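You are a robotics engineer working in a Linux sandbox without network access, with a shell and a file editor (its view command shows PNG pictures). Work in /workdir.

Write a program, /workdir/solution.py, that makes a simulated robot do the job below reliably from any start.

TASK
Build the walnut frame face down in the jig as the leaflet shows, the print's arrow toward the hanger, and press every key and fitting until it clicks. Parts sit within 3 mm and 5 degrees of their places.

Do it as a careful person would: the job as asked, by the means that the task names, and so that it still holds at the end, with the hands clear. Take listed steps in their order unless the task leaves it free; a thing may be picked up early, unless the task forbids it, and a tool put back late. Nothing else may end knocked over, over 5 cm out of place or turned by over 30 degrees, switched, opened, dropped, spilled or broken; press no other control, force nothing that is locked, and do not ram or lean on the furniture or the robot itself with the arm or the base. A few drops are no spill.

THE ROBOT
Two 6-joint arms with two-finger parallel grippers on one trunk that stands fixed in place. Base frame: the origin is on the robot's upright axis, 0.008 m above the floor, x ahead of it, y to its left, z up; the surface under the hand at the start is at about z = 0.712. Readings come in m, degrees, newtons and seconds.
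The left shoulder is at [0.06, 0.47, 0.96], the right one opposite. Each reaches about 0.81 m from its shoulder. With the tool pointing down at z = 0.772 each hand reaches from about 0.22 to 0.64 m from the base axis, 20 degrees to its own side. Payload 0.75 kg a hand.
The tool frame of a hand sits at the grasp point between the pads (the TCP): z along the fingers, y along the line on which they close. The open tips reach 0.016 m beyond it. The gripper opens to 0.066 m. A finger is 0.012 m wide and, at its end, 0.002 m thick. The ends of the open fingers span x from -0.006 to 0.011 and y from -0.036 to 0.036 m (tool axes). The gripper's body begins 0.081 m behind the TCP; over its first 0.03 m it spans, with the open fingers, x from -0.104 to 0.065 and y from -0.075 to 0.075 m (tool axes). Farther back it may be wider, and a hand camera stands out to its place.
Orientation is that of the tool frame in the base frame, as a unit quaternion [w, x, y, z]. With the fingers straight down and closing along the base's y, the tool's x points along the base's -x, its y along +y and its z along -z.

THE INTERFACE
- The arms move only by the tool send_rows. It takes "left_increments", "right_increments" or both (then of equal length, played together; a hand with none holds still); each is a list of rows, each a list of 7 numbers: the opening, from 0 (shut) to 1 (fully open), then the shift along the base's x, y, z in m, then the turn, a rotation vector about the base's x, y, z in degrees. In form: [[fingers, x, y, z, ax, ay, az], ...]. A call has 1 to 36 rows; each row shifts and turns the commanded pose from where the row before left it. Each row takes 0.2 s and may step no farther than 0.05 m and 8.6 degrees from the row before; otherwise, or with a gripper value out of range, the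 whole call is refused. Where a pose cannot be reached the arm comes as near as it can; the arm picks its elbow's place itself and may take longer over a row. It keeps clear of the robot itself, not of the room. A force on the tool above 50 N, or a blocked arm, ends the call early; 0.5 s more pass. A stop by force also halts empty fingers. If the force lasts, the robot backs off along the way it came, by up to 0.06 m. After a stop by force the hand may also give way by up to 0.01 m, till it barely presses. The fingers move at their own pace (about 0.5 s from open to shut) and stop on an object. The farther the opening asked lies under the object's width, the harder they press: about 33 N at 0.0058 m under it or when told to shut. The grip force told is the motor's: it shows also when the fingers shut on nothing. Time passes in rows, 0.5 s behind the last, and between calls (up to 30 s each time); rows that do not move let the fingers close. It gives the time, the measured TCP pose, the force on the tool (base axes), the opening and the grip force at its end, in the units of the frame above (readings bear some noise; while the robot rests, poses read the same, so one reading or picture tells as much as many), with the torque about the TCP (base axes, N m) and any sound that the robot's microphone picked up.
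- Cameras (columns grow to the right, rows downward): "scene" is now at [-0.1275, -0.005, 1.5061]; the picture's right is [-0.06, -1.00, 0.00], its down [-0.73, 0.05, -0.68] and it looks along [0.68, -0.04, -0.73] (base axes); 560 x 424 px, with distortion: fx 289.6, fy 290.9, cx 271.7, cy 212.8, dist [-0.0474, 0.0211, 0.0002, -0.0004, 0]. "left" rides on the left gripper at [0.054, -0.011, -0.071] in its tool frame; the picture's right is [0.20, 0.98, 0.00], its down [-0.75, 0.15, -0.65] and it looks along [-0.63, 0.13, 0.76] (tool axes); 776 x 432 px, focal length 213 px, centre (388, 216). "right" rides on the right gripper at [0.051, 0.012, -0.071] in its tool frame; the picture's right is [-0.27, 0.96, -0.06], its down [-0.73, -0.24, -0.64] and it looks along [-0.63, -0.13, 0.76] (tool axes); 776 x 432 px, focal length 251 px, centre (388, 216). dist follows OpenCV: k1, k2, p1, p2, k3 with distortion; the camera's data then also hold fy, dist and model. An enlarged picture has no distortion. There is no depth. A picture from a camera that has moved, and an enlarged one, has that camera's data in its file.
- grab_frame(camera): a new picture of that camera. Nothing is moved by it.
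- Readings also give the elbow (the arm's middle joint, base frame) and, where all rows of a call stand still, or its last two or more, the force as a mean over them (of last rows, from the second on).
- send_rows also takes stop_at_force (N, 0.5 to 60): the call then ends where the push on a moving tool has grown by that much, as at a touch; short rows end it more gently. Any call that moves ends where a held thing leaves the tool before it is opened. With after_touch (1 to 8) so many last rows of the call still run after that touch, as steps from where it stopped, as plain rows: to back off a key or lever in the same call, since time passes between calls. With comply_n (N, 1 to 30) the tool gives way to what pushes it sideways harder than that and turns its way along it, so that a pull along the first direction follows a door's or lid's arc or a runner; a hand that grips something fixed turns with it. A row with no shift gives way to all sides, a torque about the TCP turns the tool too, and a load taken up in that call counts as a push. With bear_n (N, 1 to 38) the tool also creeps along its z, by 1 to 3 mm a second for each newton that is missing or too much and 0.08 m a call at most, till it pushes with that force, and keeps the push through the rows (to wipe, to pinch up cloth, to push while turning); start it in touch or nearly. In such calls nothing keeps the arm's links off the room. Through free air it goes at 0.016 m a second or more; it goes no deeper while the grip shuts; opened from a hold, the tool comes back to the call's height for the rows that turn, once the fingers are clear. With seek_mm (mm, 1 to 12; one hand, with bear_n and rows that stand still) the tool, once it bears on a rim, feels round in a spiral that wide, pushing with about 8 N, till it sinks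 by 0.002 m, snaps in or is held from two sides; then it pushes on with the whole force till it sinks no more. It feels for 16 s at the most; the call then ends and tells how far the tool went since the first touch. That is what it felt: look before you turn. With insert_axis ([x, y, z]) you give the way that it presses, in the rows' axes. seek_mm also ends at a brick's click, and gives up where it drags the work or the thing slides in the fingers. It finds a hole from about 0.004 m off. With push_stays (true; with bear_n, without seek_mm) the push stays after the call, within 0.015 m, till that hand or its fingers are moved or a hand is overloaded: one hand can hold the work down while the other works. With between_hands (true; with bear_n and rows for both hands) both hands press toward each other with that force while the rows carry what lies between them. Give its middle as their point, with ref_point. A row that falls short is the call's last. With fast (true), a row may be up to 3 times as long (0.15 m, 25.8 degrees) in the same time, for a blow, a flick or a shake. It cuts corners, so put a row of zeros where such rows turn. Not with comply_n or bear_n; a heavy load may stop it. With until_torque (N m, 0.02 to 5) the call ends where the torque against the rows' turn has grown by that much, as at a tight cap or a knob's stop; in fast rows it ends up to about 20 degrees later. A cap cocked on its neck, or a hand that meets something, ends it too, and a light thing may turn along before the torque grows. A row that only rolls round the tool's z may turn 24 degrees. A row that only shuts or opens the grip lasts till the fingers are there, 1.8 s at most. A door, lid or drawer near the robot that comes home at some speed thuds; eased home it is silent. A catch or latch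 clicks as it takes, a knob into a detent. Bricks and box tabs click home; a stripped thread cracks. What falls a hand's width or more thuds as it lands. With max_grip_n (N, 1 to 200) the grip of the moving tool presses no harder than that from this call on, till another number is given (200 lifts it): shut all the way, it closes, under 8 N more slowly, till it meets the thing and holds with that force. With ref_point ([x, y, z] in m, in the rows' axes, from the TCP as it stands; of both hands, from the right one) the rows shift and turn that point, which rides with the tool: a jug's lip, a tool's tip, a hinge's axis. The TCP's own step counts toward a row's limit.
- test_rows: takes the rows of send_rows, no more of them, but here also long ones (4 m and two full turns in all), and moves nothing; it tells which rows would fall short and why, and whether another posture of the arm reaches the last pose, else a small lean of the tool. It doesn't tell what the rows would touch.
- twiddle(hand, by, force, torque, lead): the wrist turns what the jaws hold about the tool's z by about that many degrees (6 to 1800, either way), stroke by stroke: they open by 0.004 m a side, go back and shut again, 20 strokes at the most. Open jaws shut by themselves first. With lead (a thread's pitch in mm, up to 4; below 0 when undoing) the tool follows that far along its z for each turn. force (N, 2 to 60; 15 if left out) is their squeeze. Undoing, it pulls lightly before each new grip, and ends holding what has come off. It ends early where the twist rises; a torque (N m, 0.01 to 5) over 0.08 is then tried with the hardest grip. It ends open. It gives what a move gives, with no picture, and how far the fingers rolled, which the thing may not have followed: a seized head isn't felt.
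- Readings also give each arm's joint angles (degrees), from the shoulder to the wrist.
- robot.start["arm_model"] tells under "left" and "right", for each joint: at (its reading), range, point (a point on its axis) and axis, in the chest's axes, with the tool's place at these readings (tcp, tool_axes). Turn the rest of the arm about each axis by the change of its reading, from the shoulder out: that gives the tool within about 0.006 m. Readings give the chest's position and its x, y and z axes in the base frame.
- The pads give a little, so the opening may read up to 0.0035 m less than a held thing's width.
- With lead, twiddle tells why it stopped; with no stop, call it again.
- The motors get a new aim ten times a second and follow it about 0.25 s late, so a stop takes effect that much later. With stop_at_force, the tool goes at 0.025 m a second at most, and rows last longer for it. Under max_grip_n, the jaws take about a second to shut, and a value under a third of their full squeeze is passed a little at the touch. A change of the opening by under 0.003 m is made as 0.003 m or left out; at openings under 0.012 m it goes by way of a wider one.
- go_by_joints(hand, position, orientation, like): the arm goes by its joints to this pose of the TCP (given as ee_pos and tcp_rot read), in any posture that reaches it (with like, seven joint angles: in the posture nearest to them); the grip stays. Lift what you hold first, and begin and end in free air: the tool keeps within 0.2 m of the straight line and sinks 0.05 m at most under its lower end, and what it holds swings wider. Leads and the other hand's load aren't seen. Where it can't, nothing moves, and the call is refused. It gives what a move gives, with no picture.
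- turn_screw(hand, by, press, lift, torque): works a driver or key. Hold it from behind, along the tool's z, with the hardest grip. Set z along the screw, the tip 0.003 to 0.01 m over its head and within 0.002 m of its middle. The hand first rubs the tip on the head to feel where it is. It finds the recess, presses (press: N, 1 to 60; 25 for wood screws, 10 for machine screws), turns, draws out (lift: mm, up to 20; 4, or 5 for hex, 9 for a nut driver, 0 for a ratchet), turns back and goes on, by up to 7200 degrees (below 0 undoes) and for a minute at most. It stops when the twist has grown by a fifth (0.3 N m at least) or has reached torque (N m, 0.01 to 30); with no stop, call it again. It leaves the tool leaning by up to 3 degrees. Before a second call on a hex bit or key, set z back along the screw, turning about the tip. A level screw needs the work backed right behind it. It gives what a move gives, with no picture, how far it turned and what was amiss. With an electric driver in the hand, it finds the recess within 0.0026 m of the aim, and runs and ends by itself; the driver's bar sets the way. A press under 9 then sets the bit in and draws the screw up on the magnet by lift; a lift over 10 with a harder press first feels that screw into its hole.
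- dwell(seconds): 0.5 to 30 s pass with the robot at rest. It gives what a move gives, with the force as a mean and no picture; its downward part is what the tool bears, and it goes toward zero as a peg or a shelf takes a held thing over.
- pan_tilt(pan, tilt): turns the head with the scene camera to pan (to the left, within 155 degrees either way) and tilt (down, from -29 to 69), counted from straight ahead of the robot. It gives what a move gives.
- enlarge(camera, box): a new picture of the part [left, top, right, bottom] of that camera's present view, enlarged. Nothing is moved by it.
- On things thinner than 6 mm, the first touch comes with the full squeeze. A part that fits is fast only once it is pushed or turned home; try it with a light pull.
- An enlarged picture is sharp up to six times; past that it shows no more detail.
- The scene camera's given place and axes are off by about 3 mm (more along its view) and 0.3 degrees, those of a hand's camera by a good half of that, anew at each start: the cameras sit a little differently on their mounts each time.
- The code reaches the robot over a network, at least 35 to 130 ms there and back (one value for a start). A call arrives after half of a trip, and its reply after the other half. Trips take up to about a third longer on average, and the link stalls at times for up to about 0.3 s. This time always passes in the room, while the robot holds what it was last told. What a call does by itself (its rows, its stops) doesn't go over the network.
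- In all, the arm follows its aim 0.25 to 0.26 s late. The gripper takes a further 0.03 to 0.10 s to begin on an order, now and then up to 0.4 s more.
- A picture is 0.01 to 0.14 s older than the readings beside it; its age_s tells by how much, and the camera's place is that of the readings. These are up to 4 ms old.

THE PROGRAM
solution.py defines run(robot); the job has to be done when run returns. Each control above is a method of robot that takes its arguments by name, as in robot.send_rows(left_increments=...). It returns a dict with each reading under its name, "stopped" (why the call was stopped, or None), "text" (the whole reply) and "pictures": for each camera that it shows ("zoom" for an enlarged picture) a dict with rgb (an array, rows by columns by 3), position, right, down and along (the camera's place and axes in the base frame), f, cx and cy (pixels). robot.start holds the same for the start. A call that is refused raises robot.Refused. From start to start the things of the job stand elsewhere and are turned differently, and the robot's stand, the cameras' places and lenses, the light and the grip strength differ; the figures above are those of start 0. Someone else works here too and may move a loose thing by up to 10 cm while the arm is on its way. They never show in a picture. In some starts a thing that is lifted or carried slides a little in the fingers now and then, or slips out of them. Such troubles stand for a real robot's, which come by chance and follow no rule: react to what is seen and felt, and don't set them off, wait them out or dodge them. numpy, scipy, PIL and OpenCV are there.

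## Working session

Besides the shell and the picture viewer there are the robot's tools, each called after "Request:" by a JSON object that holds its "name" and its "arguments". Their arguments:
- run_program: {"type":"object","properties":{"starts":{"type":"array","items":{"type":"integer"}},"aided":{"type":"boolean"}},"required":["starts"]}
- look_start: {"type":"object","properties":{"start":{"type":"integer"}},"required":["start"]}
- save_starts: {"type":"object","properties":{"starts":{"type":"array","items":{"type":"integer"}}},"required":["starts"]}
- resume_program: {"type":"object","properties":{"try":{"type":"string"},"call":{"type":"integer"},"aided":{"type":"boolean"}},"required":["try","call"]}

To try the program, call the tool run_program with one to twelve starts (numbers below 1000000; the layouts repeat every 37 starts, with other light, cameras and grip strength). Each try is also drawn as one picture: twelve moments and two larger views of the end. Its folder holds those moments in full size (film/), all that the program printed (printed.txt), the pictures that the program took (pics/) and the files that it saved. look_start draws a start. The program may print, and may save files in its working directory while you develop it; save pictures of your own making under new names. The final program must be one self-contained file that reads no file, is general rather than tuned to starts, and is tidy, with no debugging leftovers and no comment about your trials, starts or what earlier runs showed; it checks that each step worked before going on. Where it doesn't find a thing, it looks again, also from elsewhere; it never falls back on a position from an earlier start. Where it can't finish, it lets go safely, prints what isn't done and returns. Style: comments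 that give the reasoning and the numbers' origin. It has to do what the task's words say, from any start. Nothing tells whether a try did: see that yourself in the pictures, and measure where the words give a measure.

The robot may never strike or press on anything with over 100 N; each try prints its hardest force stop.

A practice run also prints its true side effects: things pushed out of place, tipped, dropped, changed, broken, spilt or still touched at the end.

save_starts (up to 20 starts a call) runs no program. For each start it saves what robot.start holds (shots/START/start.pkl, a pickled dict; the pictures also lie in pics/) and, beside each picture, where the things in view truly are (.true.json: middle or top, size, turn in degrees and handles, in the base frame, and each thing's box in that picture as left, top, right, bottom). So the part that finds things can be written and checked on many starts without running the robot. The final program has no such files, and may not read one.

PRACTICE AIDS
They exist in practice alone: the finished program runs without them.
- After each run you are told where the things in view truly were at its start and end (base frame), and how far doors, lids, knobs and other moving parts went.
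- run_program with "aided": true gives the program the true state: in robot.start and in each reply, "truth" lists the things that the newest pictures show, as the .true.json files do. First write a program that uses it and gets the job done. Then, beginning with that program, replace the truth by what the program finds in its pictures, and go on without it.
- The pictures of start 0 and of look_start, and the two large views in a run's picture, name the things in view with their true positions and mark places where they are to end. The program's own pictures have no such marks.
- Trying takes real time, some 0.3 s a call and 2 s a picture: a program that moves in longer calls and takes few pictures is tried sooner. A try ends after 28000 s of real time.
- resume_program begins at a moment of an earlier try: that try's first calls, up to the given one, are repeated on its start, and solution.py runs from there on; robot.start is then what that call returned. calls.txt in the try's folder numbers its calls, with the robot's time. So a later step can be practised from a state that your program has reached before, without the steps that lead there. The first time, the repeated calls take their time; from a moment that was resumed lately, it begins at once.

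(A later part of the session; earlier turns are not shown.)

```bash
cd /workdir && ls && wc -l src/*.py exp/hook.py && cat b.sh o.sh
```

```text
b.sh
exp
mont.py
o.sh
pics
rep
runs
shots
solution.py
src
start0
v
  161 src/10_geometry.py
  152 src/20_shapes.py
  277 src/30_vision.py
   62 src/40_kinematics.py
  292 src/50_arm.py
  212 src/60_bench.py
  110 src/70_calibration.py
  116 src/75_grasps.py
  165 src/80_job.py
   67 exp/hook.py
 1614 total
#!/bin/bash
cd /workdir; cat src/*.py exp/hook.py exp/$1.py > solution.py; python3 -c "import ast;ast.parse(open('solution.py').read())"; python3 -m pyflakes solution.py 2>/dev/null | grep undefined
#!/bin/bash
sed -E 's/ +/ /g; s/\[ /[/g; s/ \]/]/g; s/([0-9])\. /\1 /g; s/([0-9])\.\]/\1]/g; s/File "solution.py", //g' /workdir/runs/$1/out.txt
```

```bash
cd /workdir && cat src/10_geometry.py src/20_shapes.py
```

```text
import copy
import functools
import itertools
import math

import cv2
import numpy as np
from scipy.optimize import least_squares
from scipy.spatial import ConvexHull

MM = 0.001
DEG = math.pi / 180
EX, EY, EZ = np.eye(3)


# ---------------------------------------------------------------------------------------------
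# Geometry. A pose is a 4 x 4 matrix; lengths are in metres and angles in radians.
# ---------------------------------------------------------------------------------------------

def norm(v):
    return np.linalg.norm(v, axis=-1)


def unit(v):
    v = np.asarray(v, float)
    return v / np.maximum(norm(v), 1e-12)[..., None]


def wrap(angle, period=2 * math.pi):
    return (angle + period / 2) % period - period / 2


def rot(vector):
    return cv2.Rodrigues(np.array(vector, float))[0]


def rotvec(R):
    sine = np.array([R[2, 1] - R[1, 2], R[0, 2] - R[2, 0], R[1, 0] - R[0, 1]]) / 2
    if np.trace(R[:3, :3]) > 2.9999:        # OpenCV rounds such small turns down to none
        return sine
    return cv2.Rodrigues(np.array(R[:3, :3], float))[0].ravel()


def pose(R=np.eye(3), p=(0, 0, 0)):
    T = np.eye(4)
    T[:3, :3], T[:3, 3] = R, p
    return T


def shift(p):
    return pose(p=p)


def turn(vector):
    return pose(rot(vector))


def inv(T):
    return pose(T[:3, :3].T, -T[:3, :3].T @ T[:3, 3])


def apply(T, points):
    return np.asarray(points, float) @ T[:3, :3].T + T[:3, 3]


def nudged(T, twist):
    """T shifted by twist[:3] and turned about its own origin by twist[3:], in the outer axes."""
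    return pose(rot(twist[3:]) @ T[:3, :3], T[:3, 3] + twist[:3])


def difference(A, B):
    """The twist that takes pose B to pose A."""
    return np.r_[A[:3, 3] - B[:3, 3], rotvec(A[:3, :3] @ B[:3, :3].T)]


def flat(x, y, z, yaw):
    return pose(rot(EZ * yaw), (x, y, z))


def yaw_of(T):
    return math.atan2(T[1, 0] - T[0, 1], T[0, 0] + T[1, 1])


def tilt_of(T):
    return math.acos(np.clip(T[2, 2], -1, 1))


def orthonormal(R):
    U, _, V = np.linalg.svd(R)
    return U @ V


class Solid:
    """A convex piece of one material: the hull of some points."""

    def __init__(self, points, material):
        self.points = points = np.asarray(points, float)
        self.material = MATERIALS.index(material)
        hull = ConvexHull(points)
        normals = hull.equations[:, :3]
        face = np.argmax(normals @ normals.T > 0.99999, axis=1)
        planes = hull.equations[np.unique(face)]
        self.normals, self.offsets = planes[:, :3], planes[:, 3]
        edges = {tuple(sorted(np.delete(hull.simplices[i], k)))
                 for i in range(len(face)) for k, j in enumerate(hull.neighbors[i])
                 if face[i] != face[j]}
        self.edges = points[np.array(sorted(edges))]
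        self.low, self.high = points.min(0), points.max(0)
        self.centre = (self.low + self.high) / 2
        self.radius = norm(points - self.centre).max()

    def distance(self, points):
        """Signed distance to the nearest face plane: a lower bound that is negative inside."""
        return (points @ self.normals.T + self.offsets).max(-1)


class Shape:
    """Convex pieces, with points (and directions) sampled along their edges."""

    def __init__(self, solids, spacing, grain=4 * MM):
        self.solids = solids
        points, directions = [], []
        for a, b in np.concatenate([s.edges for s in solids]):
            n = max(1, int(norm(b - a) / spacing + 0.37))
            points.append(a + np.outer((np.arange(n) + 0.5) / n, b - a))
            directions.append(np.tile(unit(b - a), (n, 1)))
        self.points, self.directions = np.concatenate(points), np.concatenate(directions)
        self.corners = np.concatenate([s.points for s in solids])
        self.low, self.high = self.corners.min(0), self.corners.max(0)
        self.centre = (self.low + self.high) / 2
        self.radius = norm(self.corners - self.centre).max()
        both = np.r_[self.corners, self.points]
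        self.probes = both[np.unique(np.round(both / grain), axis=0, return_index=True)[1]]


class Body:
    """A shape at a pose: in the base frame, or in the tool frame of the hand that has it."""

    def __init__(self, kind, shape, T, hand=None):
        self.kind, self.shape, self.T, self.hand = kind, shape, T, hand

    @property
    def middle(self):
        return apply(self.T, self.shape.centre)

    def distance(self, points, limit=0.03):
        local = apply(inv(self.T), points)
        out = np.full(len(local), limit)
        near = np.flatnonzero(((local > self.shape.low - limit) & (local < self.shape.high + limit)).all(1))
        if len(near):
            out[near] = np.minimum(limit, np.min([s.distance(local[near]) for s in self.shape.solids], 0))
        return out

    def gap(self, other, limit=0.03):
        """The room between two bodies, up to limit."""
        if norm(self.middle - other.middle) > self.shape.radius + other.shape.radius + limit:
            return limit
        return min(a.distance(apply(b.T, b.shape.probes), limit).min() for a, b in ((self, other), (other, self)))

    def at(self, T):
        return Body(self.kind, self.shape, T)

# ---------------------------------------------------------------------------------------------
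# The kit. Sizes are in mm for a 228 x 178 mm frame, taken from enlarged pictures of the parts.
# The whole kit is larger or smaller by one common scale, which is measured at run time.
# ---------------------------------------------------------------------------------------------

# Typical colours. Only the direction of the colour step across an edge is relied on.
COLOURS = {"table": (88, 116, 105), "ply": (185, 155, 110), "steel": (175, 170, 165),
           "walnut": (85, 58, 48), "brass": (170, 138, 35), "black": (36, 36, 38),
           "white": (205, 205, 200), "card": (200, 195, 175), "board": (118, 100, 68),
           "glass": (120, 150, 140), "finger": (22, 22, 22), "unknown": (100, 100, 100)}
MATERIALS = list(COLOURS)

DIM = dict(plate_x=120, plate_y=145, plate_z=17.6, stop_x=90.2, stop_y=115.2, stop_w=12.7, stop_l=40, stop_z=12,
           long=228, short=178, width=30, top=24, ledge=11.8, height=24, notch_at=16.8, notch_a=2.9, notch_b=5.1,
           notch_d=7.9, stud_at=17, stud_r=2.2, stud_z=8, key_l=6.8, key_a=2.5, key_b=4.4, key_z=14,
           button_r=12, button_z=12, buffer_r=8, buffer_t=5.3, buffer_m=11, buffer_z=14,
           boss_at=16, boss_r=6, boss_z=11, bar_lo=9, bar_hi=10.8, bar_w=5.9, tooth=2.5,
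           sheet_x=64, sheet_y=89, sheet_z=3, pane_z=2.5, window_x=45, window_y=70, hanger_x=40, buffer_x=-44, buffer_y=60,
           rack_x=80, rack_y=75, rack_z=8, rail_in=3.5, rail_out=11.5, rail_z=24, slot=40,
           tip_a=-1.1, tip_b=8.8, tip_z=16, tip_t=1.7, root_a=-24.6, root_b=21.7, root_t=31.6, root_in=6.4, tip_in=0)


def box(x, y, z):
    return np.array(list(itertools.product(x, y, z)), float)


def prism(outline, z0, z1):
    return np.array([(x, y, z) for z in (z0, z1) for x, y in outline], float)


def lathe(profile, x=0.0, y=0.0, sides=28):
    a = np.arange(sides) * 2 * math.pi / sides
    return np.array([(x + r * c, y + r * s, z) for r, z in profile for c, s in zip(np.cos(a), np.sin(a))])


def stud(x, y, z, height):
    D = DIM
    return lathe([(D["stud_r"], z), (D["stud_r"], z + height - 2.5), (1.2, z + height)], x, y, 16), "steel"


def jig_pieces():
    """Origin in the middle of the plate's top; the long sides run along y."""
    D = DIM
    pieces = [(box((-D["plate_x"], D["plate_x"]), (-D["plate_y"], D["plate_y"]), (-D["plate_z"], 0)), "ply")]
    x, y, w, l, z = D["stop_x"], D["stop_y"], D["stop_w"], D["stop_l"], D["stop_z"]
    for sign in itertools.product((1, -1), (1, -1), (1,)):
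        for heights, material in (((0, z - 0.1), "ply"), ((z - 0.1, z), "steel")):    # their sides mirror the plate
            pieces.append((box((x - l, x + w), (y, y + w), heights) * sign, material))
            pieces.append((box((x, x + w), (y - l, y), heights) * sign, material))
    return pieces


def moulding_pieces(length):
    """Origin in the middle of the outer bottom edge; x along it, y toward the frame's middle."""
    D = DIM
    h, w, t = length / 2, D["width"], D["top"]
    pieces = [(prism([(-h, 0), (h, 0), (h - w, w), (w - h, w)], 0, D["ledge"]), "walnut")]

    def mitre(along, deep):
        return h - (along + deep) / 2 ** 0.5, (along - deep) / 2 ** 0.5

    c, a, b, d = D["notch_at"], D["notch_a"], D["notch_b"], D["notch_d"]
    p, q = mitre(c - b, d), mitre(c + b, d)
    outlines = [[(h, 0), mitre(c - a, 0), p, (p[0], 0)], [mitre(c + a, 0), (h - t, t), (q[0] - 6, t), q]]
    outlines += [[(-x, y) for x, y in o] for o in outlines]
    half = [(p[0], 0), p, q, (q[0] - 6, t)]
    outlines.append(half + [(-x, y) for x, y in half])
    pieces += [(prism(o, D["ledge"], D["height"]), "walnut") for o in outlines]
    return pieces + [stud(0, D["stud_at"], D["height"], D["stud_z"])]


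def key_pieces():
    D = DIM
    l, a, b = D["key_l"], D["key_a"], D["key_b"]
    return [(prism([(0, -a), (s * l, -b), (s * l, b), (0, a)], 0, D["key_z"]), "brass") for s in (1, -1)]


def hanger_pieces():
    """Two bosses on the x axis and a bar between them, with its teeth toward -y."""
    D = DIM
    w = D["bar_w"]
    pieces = [(lathe([(D["boss_r"], 0), (D["boss_r"], D["boss_z"])], s * D["boss_at"]), "brass") for s in (1, -1)]
    pieces.append((box((-D["boss_at"], D["boss_at"]), (D["tooth"] - w, w), (D["bar_lo"], D["bar_hi"])), "brass"))
    pieces.append((box((-D["boss_at"], D["boss_at"]), (-w, D["tooth"] - w), (D["bar_lo"], D["bar_hi"])), "unknown"))
    return pieces


def sheet_pieces(kind):
    """Origin in the middle of the face that will lie down; x toward the edge that will be the top."""
    D = DIM
    x, y, z = D["sheet_x"], D["sheet_y"], (0, D["pane_z" if kind == "pane" else "sheet_z"])
    if kind == "mount":
        a, b = D["window_x"], D["window_y"]
        return [(box(xs, ys, z) * (s, s, 1), "card") for xs, ys in (((a, x), (-y, y)), ((-a, a), (b, y))) for s in (1, -1)]
    pieces = [(box((-x, x), (-y, y), z), {"pane": "glass", "print": "white", "backing": "board"}[kind])]
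    if kind == "backing":
        spots = (D["hanger_x"], D["boss_at"]), (D["buffer_x"], D["buffer_y"])
        pieces += [stud(a, s * b, z[1], 6) for a, b in spots for s in (1, -1)]
    return pieces


def rack_pieces():
    """A base with a pair of rails for each of four slots. Origin in the middle of its bottom."""
    D = DIM
    y = (-D["rack_y"], D["rack_y"])
    rails = [box(k * D["slot"] + s * np.array([D["rail_in"], D["rail_out"]]), y, (D["rack_z"], D["rail_z"]))
             for k in (-1.5, -0.5, 0.5, 1.5) for s in (1, -1)]
    return [(p, "ply") for p in [box((-D["rack_x"], D["rack_x"]), y, (0, D["rack_z"]))] + rails]


@functools.lru_cache(maxsize=None)
def make_shape(kind, scale):
    D = DIM
    pieces, spacing = {
        "jig": lambda: (jig_pieces(), 4),
        "long": lambda: (moulding_pieces(D["long"]), 2.5),
        "short": lambda: (moulding_pieces(D["short"]), 2.5),
        "key": lambda: (key_pieces(), 1),
        "button": lambda: ([(lathe([(D["button_r"] - 0.7, 0), (D["button_r"], 0.7), (D["button_r"], D["button_z"] - 0.7), (D["button_r"] - 0.7, D["button_z"])]), "black")], 2),
        "buffer": lambda: ([(lathe([(D["buffer_r"], 0), (D["buffer_r"], D["buffer_m"]), (D["buffer_t"], D["buffer_z"])]), "white")], 1.5),
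        "hanger": lambda: (hanger_pieces(), 1.5),
        "rack": lambda: (rack_pieces(), 5),
    }.get(kind, lambda: (sheet_pieces(kind), 3))()
    return Shape([Solid(p * scale * MM, m) for p, m in pieces], spacing * scale * MM)


@functools.lru_cache(maxsize=None)
def finger_shape(opening):
    """Both fingers in the tool frame: an exact tip, and a generous hull that only hides things."""
    D = DIM
    solids = []
    for side in (1, -1):
        def section(z, grow=0.0):
            k = (D["tip_z"] - z) / 66
            return box((D["tip_a"] + k * (D["root_a"] - D["tip_a"]) - grow, D["tip_b"] + k * (D["root_b"] - D["tip_b"]) + grow),
                       (D["tip_in"] + k * D["root_in"], D["tip_t"] + k * (D["root_t"] - D["tip_t"]) + grow), (z,))
        for points, material in ((np.r_[section(D["tip_z"]), section(-15)], "finger"),
                                 (np.r_[section(-15), section(-48, 4), section(-80, -4)], "unknown")):
            solids.append(Solid((points * MM + EY * opening / 2) * (1, side, 1), material))
    return Shape(solids, 1.2 * MM)



@functools.lru_cache(maxsize=None)
def hand_shape(opening):
    """The whole hand in the tool frame: the fingers; and rail, camera, bracket and wrist, each 5 mm oversize."""
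    blocks = [box((-25, 25), (-80, 80), (-115, -76)),
              np.r_[box((42, 70), (-26, 26), (-92, -61)), box((15,), (-20, 20), (-112, -80))],
              np.r_[box((-109,), (-27, 27), (-125, -87)), box((-20,), (-27, 27), (-150, -104))],
              box((-31, 31), (-36, 36), (-215, -110))]
    return Shape(finger_shape(opening).solids + [Solid(b * MM, "unknown") for b in blocks], 5 * MM, 2 * MM)
```

```bash
cd /workdir && cat src/30_vision.py src/40_kinematics.py
```

```text
# ---------------------------------------------------------------------------------------------
# Vision. The models' visible edges are drawn into a picture, and poses are moved until these
# edges lie on the picture's own.
# ---------------------------------------------------------------------------------------------

TABLE, FINGER, UNKNOWN, GLASS = (MATERIALS.index(m) for m in ("table", "finger", "unknown", "glass"))
# Log brightness (played down, since shadows change it), red - green and yellow - blue.
OPPONENT = np.array([[0.12, 0.12, 0.12], [1, -1, 0], [0.5, 0.5, -1]], np.float32)


def opponent(rgb):
    return np.log(np.asarray(rgb, np.float32) + 10) @ OPPONENT.T


LOOKS = opponent([COLOURS[m] for m in MATERIALS])


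class View:
    """A picture without distortion. T is the pose of what carries the camera, mount its pose on that."""

    def __init__(self, picture, T=None, mount=np.eye(4), hand=None):
        self.rgb = picture["rgb"].astype(np.float32)
        self.size = np.array(self.rgb.shape[1::-1])
        self.f, self.centre = picture["f"], np.array([picture["cx"], picture["cy"]]) - 0.5
        self.T = camera_pose(picture) if T is None else T
        self.mount, self.hand = mount, hand

    @property
    def camera(self):
        return self.T @ self.mount

    def outer(self, body):
        """Camera from the frame in which the body's pose is given."""
        return inv(self.mount if body.hand is not None and body.hand == self.hand else self.camera)

    def pixels(self, X):
        return self.centre + self.f * X[..., :2] / np.maximum(X[..., 2:], 1e-4)

    def project(self, points):
        return self.pixels(apply(inv(self.camera), points))

    def rays(self, uv):
        xy = (np.asarray(uv, float) - self.centre) / self.f
        return np.concatenate([xy, np.ones_like(xy[..., :1])], -1)

    def on_plane(self, uv, z):
        C = self.camera
        d = self.rays(uv) @ C[:3, :3].T
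        return C[:3, 3] + d * (z - C[2, 3]) / np.minimum(d[..., 2:], -1e-3)

    def inside(self, uv, margin=0):
        return ((uv >= margin) & (uv <= self.size - 1 - margin)).all(-1)

    def sample(self, uv):
        return cv2.remap(self.rgb, uv.astype(np.float32), None, cv2.INTER_LINEAR, borderMode=cv2.BORDER_REPLICATE)

    def cast(self, bodies, uv):
        """Depth, material and normal of what each pixel would show; the table where nothing is hit."""
        rays = self.rays(uv)
        n = len(rays)
        depth, material, normal = np.full(n, 9.0), np.full(n, TABLE), np.zeros((n, 3))
        length2 = (rays ** 2).sum(1)
        for body in bodies:
            T = self.outer(body) @ body.T
            c = apply(T, body.shape.centre)
            near = np.flatnonzero(c @ c - (rays @ c) ** 2 / length2 < body.shape.radius ** 2)
            if not len(near):
                continue
            eye, local = inv(T)[:3, 3], rays[near] @ T[:3, :3]
            for solid in body.shape.solids:
                c = solid.centre - eye
                some = np.flatnonzero(c @ c - (local @ c) ** 2 / length2[near] < solid.radius ** 2)
                if not len(some):
                    continue
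                slope = local[some] @ solid.normals.T + 1e-15
                t = -(solid.normals @ eye + solid.offsets) / slope
                entries = np.where(slope < 0, t, -9)
                face, entry = entries.argmax(1), entries.max(1)
                index = near[some]
                hit = (entry <= np.where(slope > 0, t, 9).min(1)) & (entry > 0) & (entry < depth[index])
                index = index[hit]
                depth[index], material[index] = entry[hit], solid.material
                normal[index] = solid.normals[face[hit]] @ T[:3, :3].T
        return depth, material, normal


class Edges:
    """The edge points of one body that should show in a view, among the other bodies."""

    def __init__(self, view, body, bodies, spacing=3.0):
        self.view, self.body = view, body
        T = view.outer(body) @ body.T
        X = apply(T, body.shape.points)
        uv = view.pixels(X)
        index = np.flatnonzero((X[:, 2] > 0.02) & view.inside(uv, 4))
        X, uv = X[index], uv[index]
        step = view.pixels(X + 1e-4 * body.shape.directions[index] @ T[:3, :3].T) - uv
        normal = unit(step)[:, ::-1] * (1, -1)
        solid = [b for b in bodies if b is body or b.kind != "pane"]      # the pane hides nothing
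        keep = np.flatnonzero(view.cast(solid, uv)[0] > X[:, 2] - 0.4 * MM)
        index, X, uv, normal = index[keep], X[keep], uv[keep], normal[keep]
        # What lies just beside each point, and a little farther out, tells what kind of edge it is.
        beside = uv + np.array([-3, -0.2, 0.2, 3])[:, None, None] * normal
        depth, material, facing = view.cast(solid, beside.reshape(-1, 2))
        depth, material, facing = depth.reshape(4, -1), material.reshape(4, -1), facing.reshape(4, -1, 3)
        alike = (facing[:-1] * facing[1:]).sum(-1)
        border = material[1] != material[2]
        crease = (alike[1] < 0.85) & (alike[0] > 0.9) & (alike[2] > 0.9)
        blind = (material == UNKNOWN) | ((material == FINGER) & (body.kind != "fingers"))
        keep = np.flatnonzero((border | (crease & (body.kind != "fingers"))) & ~blind.any(0))
        cell = np.floor(uv[keep] / spacing) @ (1, 4096)
        keep = keep[np.unique(cell, return_index=True)[1]]
        self.index, self.X, self.uv, self.normal = index[keep], X[keep], uv[keep], normal[keep]
        self.border = border[keep]
        self.step = LOOKS[material[2, keep]] - LOOKS[material[1, keep]]
        self.step[(material[1:3, keep] == GLASS).any(0)] = 0

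    def __len__(self):
        return len(self.index)

    def measure(self, reach, count=4):
        """Along each normal, find the likeliest few edges: their offsets (pixels) and merits (0 to 1)."""
        r = int(reach) + 4
        along = self.normal[:, ::-1] * (1, -1)
        grid = self.uv[:, None] + np.arange(-r, r + 1)[:, None] * self.normal[:, None]
        profile = np.mean([self.view.sample(grid + k * along[:, None]) for k in (-2, -1, 0, 1, 2)], 0)
        change = profile[:, 2:] - profile[:, :-2]
        grey = change.mean(-1, keepdims=True)
        slope = np.sqrt(grey[..., 0] ** 2 + 2 * ((change - grey) ** 2).sum(-1))
        before, peak, after = slope[:, 1:-3], slope[:, 2:-2], slope[:, 3:-1]
        # A contrast of a fifth counts as half a sure edge; grain gives about a twentieth.
        contrast = peak / (profile[:, 3:-3].mean(-1) + 25)
        merit = contrast ** 2 / (contrast ** 2 + 0.12 ** 2) * ((peak >= before) & (peak > after))
        looks = opponent(profile)
        seen = (looks[:, 6:] + looks[:, 5:-1] - looks[:, 1:-5] - looks[:, :-6]) / 2
        size = (self.step ** 2).sum(1)[:, None]
        agrees = (seen * self.step[:, None]).sum(-1) / np.maximum(size, 1e-6)
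        merit *= np.where(size > 0.02, np.clip(0.15 + agrees / 0.45, 0.03, 1), 0.7)
        best = np.argsort(-merit, 1)[:, :count]
        before, peak, after, self.merit = (np.take_along_axis(a, best, 1) for a in (before, peak, after, merit))
        self.offset = best - (r - 3) + np.clip((after - before) / np.maximum(4 * peak - 2 * before - 2 * after, 1e-6), -.5, .5)

    def support(self, within=1.2):
        """For each point, how surely the picture has an edge there."""
        return (self.merit * (np.abs(self.offset) < within + 0.25 * MM * self.view.f / self.X[:, 2:])).max(1)

    def gradient(self):
        """Pixels along the normal for each metre that a point moves, in camera axes."""
        X, n = self.X, self.normal
        return self.view.f / X[:, 2:] * np.c_[n, -(n * X[:, :2]).sum(1) / X[:, 2]]

    def jacobian(self, outer, T):
        """Pixels along the normal for a twist of pose T, which is given in the frame `outer`."""
        g = self.gradient() @ outer[:3, :3]
        return np.c_[g, np.cross(apply(inv(outer), self.X) - T[:3, 3], g)]


def spread(xy=0.0, z=0.0, tilt=0.0, yaw=0.0):
    """Standard deviations of a pose, given in mm and degrees, as columns of twists."""
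    return np.diag([xy * MM, xy * MM, z * MM, tilt * DEG, tilt * DEG, yaw * DEG])


def fit(views, bodies, used, free, reaches=(12, 4)):
    """Move the free things until the used bodies' edges match the views.

    free lists (things, spread): bodies or views that move together, and how far they may be off.
    Returns, for each used body, the share of its edge points found in the pictures and their number.
    """
    start = [[thing.T.copy() for thing in things] for things, _ in free]
    cuts = np.cumsum([0] + [s.shape[1] for _, s in free])
    z = np.zeros(cuts[-1])
    found = {body: [np.zeros(0)] for body in used}
    for reach in reaches:
        sets = [e for e in (Edges(v, b, bodies) for v in views for b in used) if len(e)]
        if not sets:
            break
        blocks = []
        for e in sets:
            e.measure(reach)
            J = np.zeros((len(e), len(z)))
            for k, (things, basis) in enumerate(free):
                rides = e.body.hand is not None and e.body.hand == e.view.hand
                sign = (e.body in things) - (e.view in things and not rides)
                if sign:
                    J[:, cuts[k]:cuts[k + 1]] = sign * e.jacobian(e.view.outer(e.body), things[0].T) @ basis
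            blocks.append(J)
        J = np.concatenate(blocks)
        offset, merit = np.concatenate([e.offset for e in sets]), np.concatenate([e.merit for e in sets])
        # An edge is good to a third of a pixel and the model to 0.15 mm. Neighbouring points share
        # these errors, so that a body counts for about 25 independent points at most.
        noise = np.concatenate([np.hypot(0.35, 0.15 * MM * e.view.f / e.X[:, 2]) for e in sets])
        share = np.concatenate([np.full(len(e), 1 / (3 + len(e) / 25)) for e in sets])
        z0 = z.copy()
        for width in np.geomspace(reach * 0.7, 0.7, 14):
            sigma = np.hypot(width, noise)[:, None]
            w = merit * np.exp(-0.5 * ((offset - (J @ (z - z0))[:, None]) / sigma) ** 2)
            total = w.sum(1)
            aim = (w * offset).sum(1) / (total + 1e-12) + J @ z0
            w = total / (total + 0.25) * share / (noise ** 2 + (0.2 * width) ** 2)
            z = np.linalg.solve((J.T * w) @ J + np.eye(len(z)), (J.T * w) @ aim)
        fit.information = (J.T * w) @ J + np.eye(len(z))
        for k, (things, basis) in enumerate(free):
            move = nudged(start[k][0], basis @ z[cuts[k]:cuts[k + 1]]) @ inv(start[k][0])
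            for thing, T in zip(things, start[k]):
                thing.T = move @ T
        found = {body: [np.zeros(0)] for body in used}
        for e, block in zip(sets, blocks):
            e.offset = e.offset - (block @ (z - z0))[:, None]
            found[e.body].append(e.support() > 0.3)
    found = {body: np.concatenate(f) for body, f in found.items()}
    return {body: (f.sum() / max(len(f), 1), len(f)) for body, f in found.items()}


def slide(view, sets, reach, coarse=2):
    """The pixel shift, up to reach, at which these edge points match best, and that match (0 to 1)."""
    if getattr(view, "coarse", None) != coarse:
        small = cv2.resize(view.rgb, None, fx=1 / coarse, fy=1 / coarse, interpolation=cv2.INTER_AREA)
        looks = cv2.GaussianBlur(opponent(small), (0, 0), 1.0)
        view.coarse = coarse
        view.slopes = np.dstack([cv2.Sobel(looks, -1, 1, 0), cv2.Sobel(looks, -1, 0, 1)]) * (3.2 / 8)
    uv, normal, step = (np.concatenate([getattr(e, a) for e in sets]) for a in ("uv", "normal", "step"))
    size = (step ** 2).sum(1)
    some = np.flatnonzero(size > 0.02)
    if len(some) < 8:
        return np.zeros(2), 0.0
    some = some[::len(some) // 120 + 1]
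    r = int(reach / coarse) + 1
    padded = np.pad(view.slopes, ((r, r + 1), (r, r + 1), (0, 0)))
    score = np.zeros((2 * r + 1, 2 * r + 1), np.float32)
    for i in some:
        u, v = np.round((uv[i] + 0.5) / coarse - 0.5).astype(int)
        weights = (np.outer(normal[i], step[i]).ravel() / size[i]).astype(np.float32)
        score += np.clip(padded[v:v + 2 * r + 1, u:u + 2 * r + 1] @ weights, -0.2, 0.5)
    v, u = np.unravel_index(score.argmax(), score.shape)
    return (np.array([u, v]) - r) * float(coarse), float(score.max()) / len(some) / 0.5


def aim_camera(view, bodies, used, reach, rolls=(0,), scales=(1,)):
    """A coarse search for the camera's own error: all shifts, at some rolls and distances."""
    T0, best = view.T, (-1, view.T)
    eye, focus = view.camera[:3, 3], np.mean([b.middle for b in used], 0)
    for roll, scale in itertools.product(rolls, scales):
        view.T = shift(focus + (eye - focus) * scale) @ turn(unit(focus - eye) * roll * DEG) @ shift(-eye) @ T0
        sets = [Edges(view, b, bodies, 6) for b in used]
        move, score = slide(view, sets, reach)
        if score > best[0] and sum(map(len, sets)):
            mean = np.concatenate([e.uv for e in sets]).mean(0)
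            a, b = unit(view.rays([mean + move, mean]))
            best = score, view.camera @ turn(np.cross(a, b)) @ inv(view.mount)
    view.T = best[1]
    return best[0]


def camera_pose(picture):
    return pose(orthonormal(np.c_[picture["right"], picture["down"], picture["along"]]), picture["position"])


def read_pose(reply, side):
    w, *v = reply[side + "_tcp_rot"]
    return pose(rot(2 * math.atan2(norm(v), w) * unit(v)), reply[side + "_ee_pos"])



def stitched(pictures):
    """One view from enlarged tiles that were taken from one place."""
    f = pictures[0]["f"]
    corners = np.array([(np.array(c) - (p["cx"], p["cy"])) * f / p["f"]
                        for p in pictures for c in ((0, 0), p["rgb"].shape[1::-1])])
    origin, size = corners.min(0), tuple(np.ptp(corners, axis=0).astype(int).tolist())
    rgb = np.zeros((size[1], size[0], 3), np.uint8)
    for p in pictures:
        k = f / p["f"]
        M = np.c_[k * np.eye(2), k * (0.5 - np.array([p["cx"], p["cy"]])) - origin - 0.5]
        covered = cv2.warpAffine(np.ones(p["rgb"].shape[:2], np.uint8), M, size, flags=cv2.INTER_NEAREST) > 0
        rgb[covered] = cv2.warpAffine(p["rgb"], M, size, flags=cv2.INTER_CUBIC, borderMode=cv2.BORDER_REPLICATE)[covered]
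    return View(dict(pictures[0], rgb=rgb, cx=-origin[0], cy=-origin[1]))


# ---------------------------------------------------------------------------------------------
# Kinematics of one arm, from robot.start["arm_model"].
# ---------------------------------------------------------------------------------------------

JOINTS = [0, 1, 3, 4, 5, 6]     # the third of the seven joints that are listed never moves


def cross(a, b):
    return a[..., [1, 2, 0]] * b[..., [2, 0, 1]] - a[..., [2, 0, 1]] * b[..., [1, 2, 0]]


class Chain:
    def __init__(self, start, side):
        model = start["arm_model"][side]
        chest = pose(np.array(start["chest axes"]).T, start["chest position"])
        self.at = np.radians(model["at"])[JOINTS]
        self.low, self.high = np.radians(model["range"])[JOINTS].T
        self.points = apply(chest, np.array(model["point"])[JOINTS])
        self.axes = unit(np.array(model["axis"])[JOINTS] @ chest[:3, :3].T)
        self.home = chest @ pose(orthonormal(np.array(model["tool_axes"]).T), model["tcp"])

    def bent(self, errors):
        """The chain with its joints' zeros, its foot, its two long links and its tool a little off."""
        other = copy.copy(self)
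        stretch = np.zeros((6, 3))
        stretch[2:] += errors[12] * unit(self.points[2] - self.points[1])
        stretch[3:] += errors[13] * unit(self.points[4] - self.points[2])
        foot = nudged(shift(self.points[1]), errors[6:12]) @ shift(-self.points[1])
        other.at = self.at - errors[:6]
        other.points, other.axes = apply(foot, self.points + stretch), self.axes @ foot[:3, :3].T
        other.home = foot @ shift(stretch[5]) @ self.home @ nudged(np.eye(4), errors[14:20])
        return other

    def links(self, q):
        """The tool's pose, a point on each joint's axis, and these axes."""
        R, t = np.eye(3), np.zeros(3)
        points, axes = np.empty((6, 3)), np.empty((6, 3))
        for i, (point, axis) in enumerate(zip(self.points, self.axes)):
            points[i], axes[i] = R @ point + t, R @ axis
            R = R @ cv2.Rodrigues(axis * (q[i] - self.at[i]))[0]
            t = points[i] - R @ point
        return pose(R, t) @ self.home, points, axes

    def tool(self, q):
        return self.links(q)[0]

    def jacobian(self, q):
        T, points, axes = self.links(q)
        return T, np.r_[cross(axes, T[:3, 3] - points).T, axes.T]

    def solve(self, T, q):
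        """The joint angles near q that give the pose T, or None."""
        for _ in range(30):
            now, J = self.jacobian(q)
            error = difference(T, now)
            if np.abs(error).max() < 2e-6:
                return q
            step = np.linalg.solve(J.T @ J + 1e-6 * np.eye(6), J.T @ error)
            q = q + step * min(1, 0.5 / np.abs(step).max())
        return None
```

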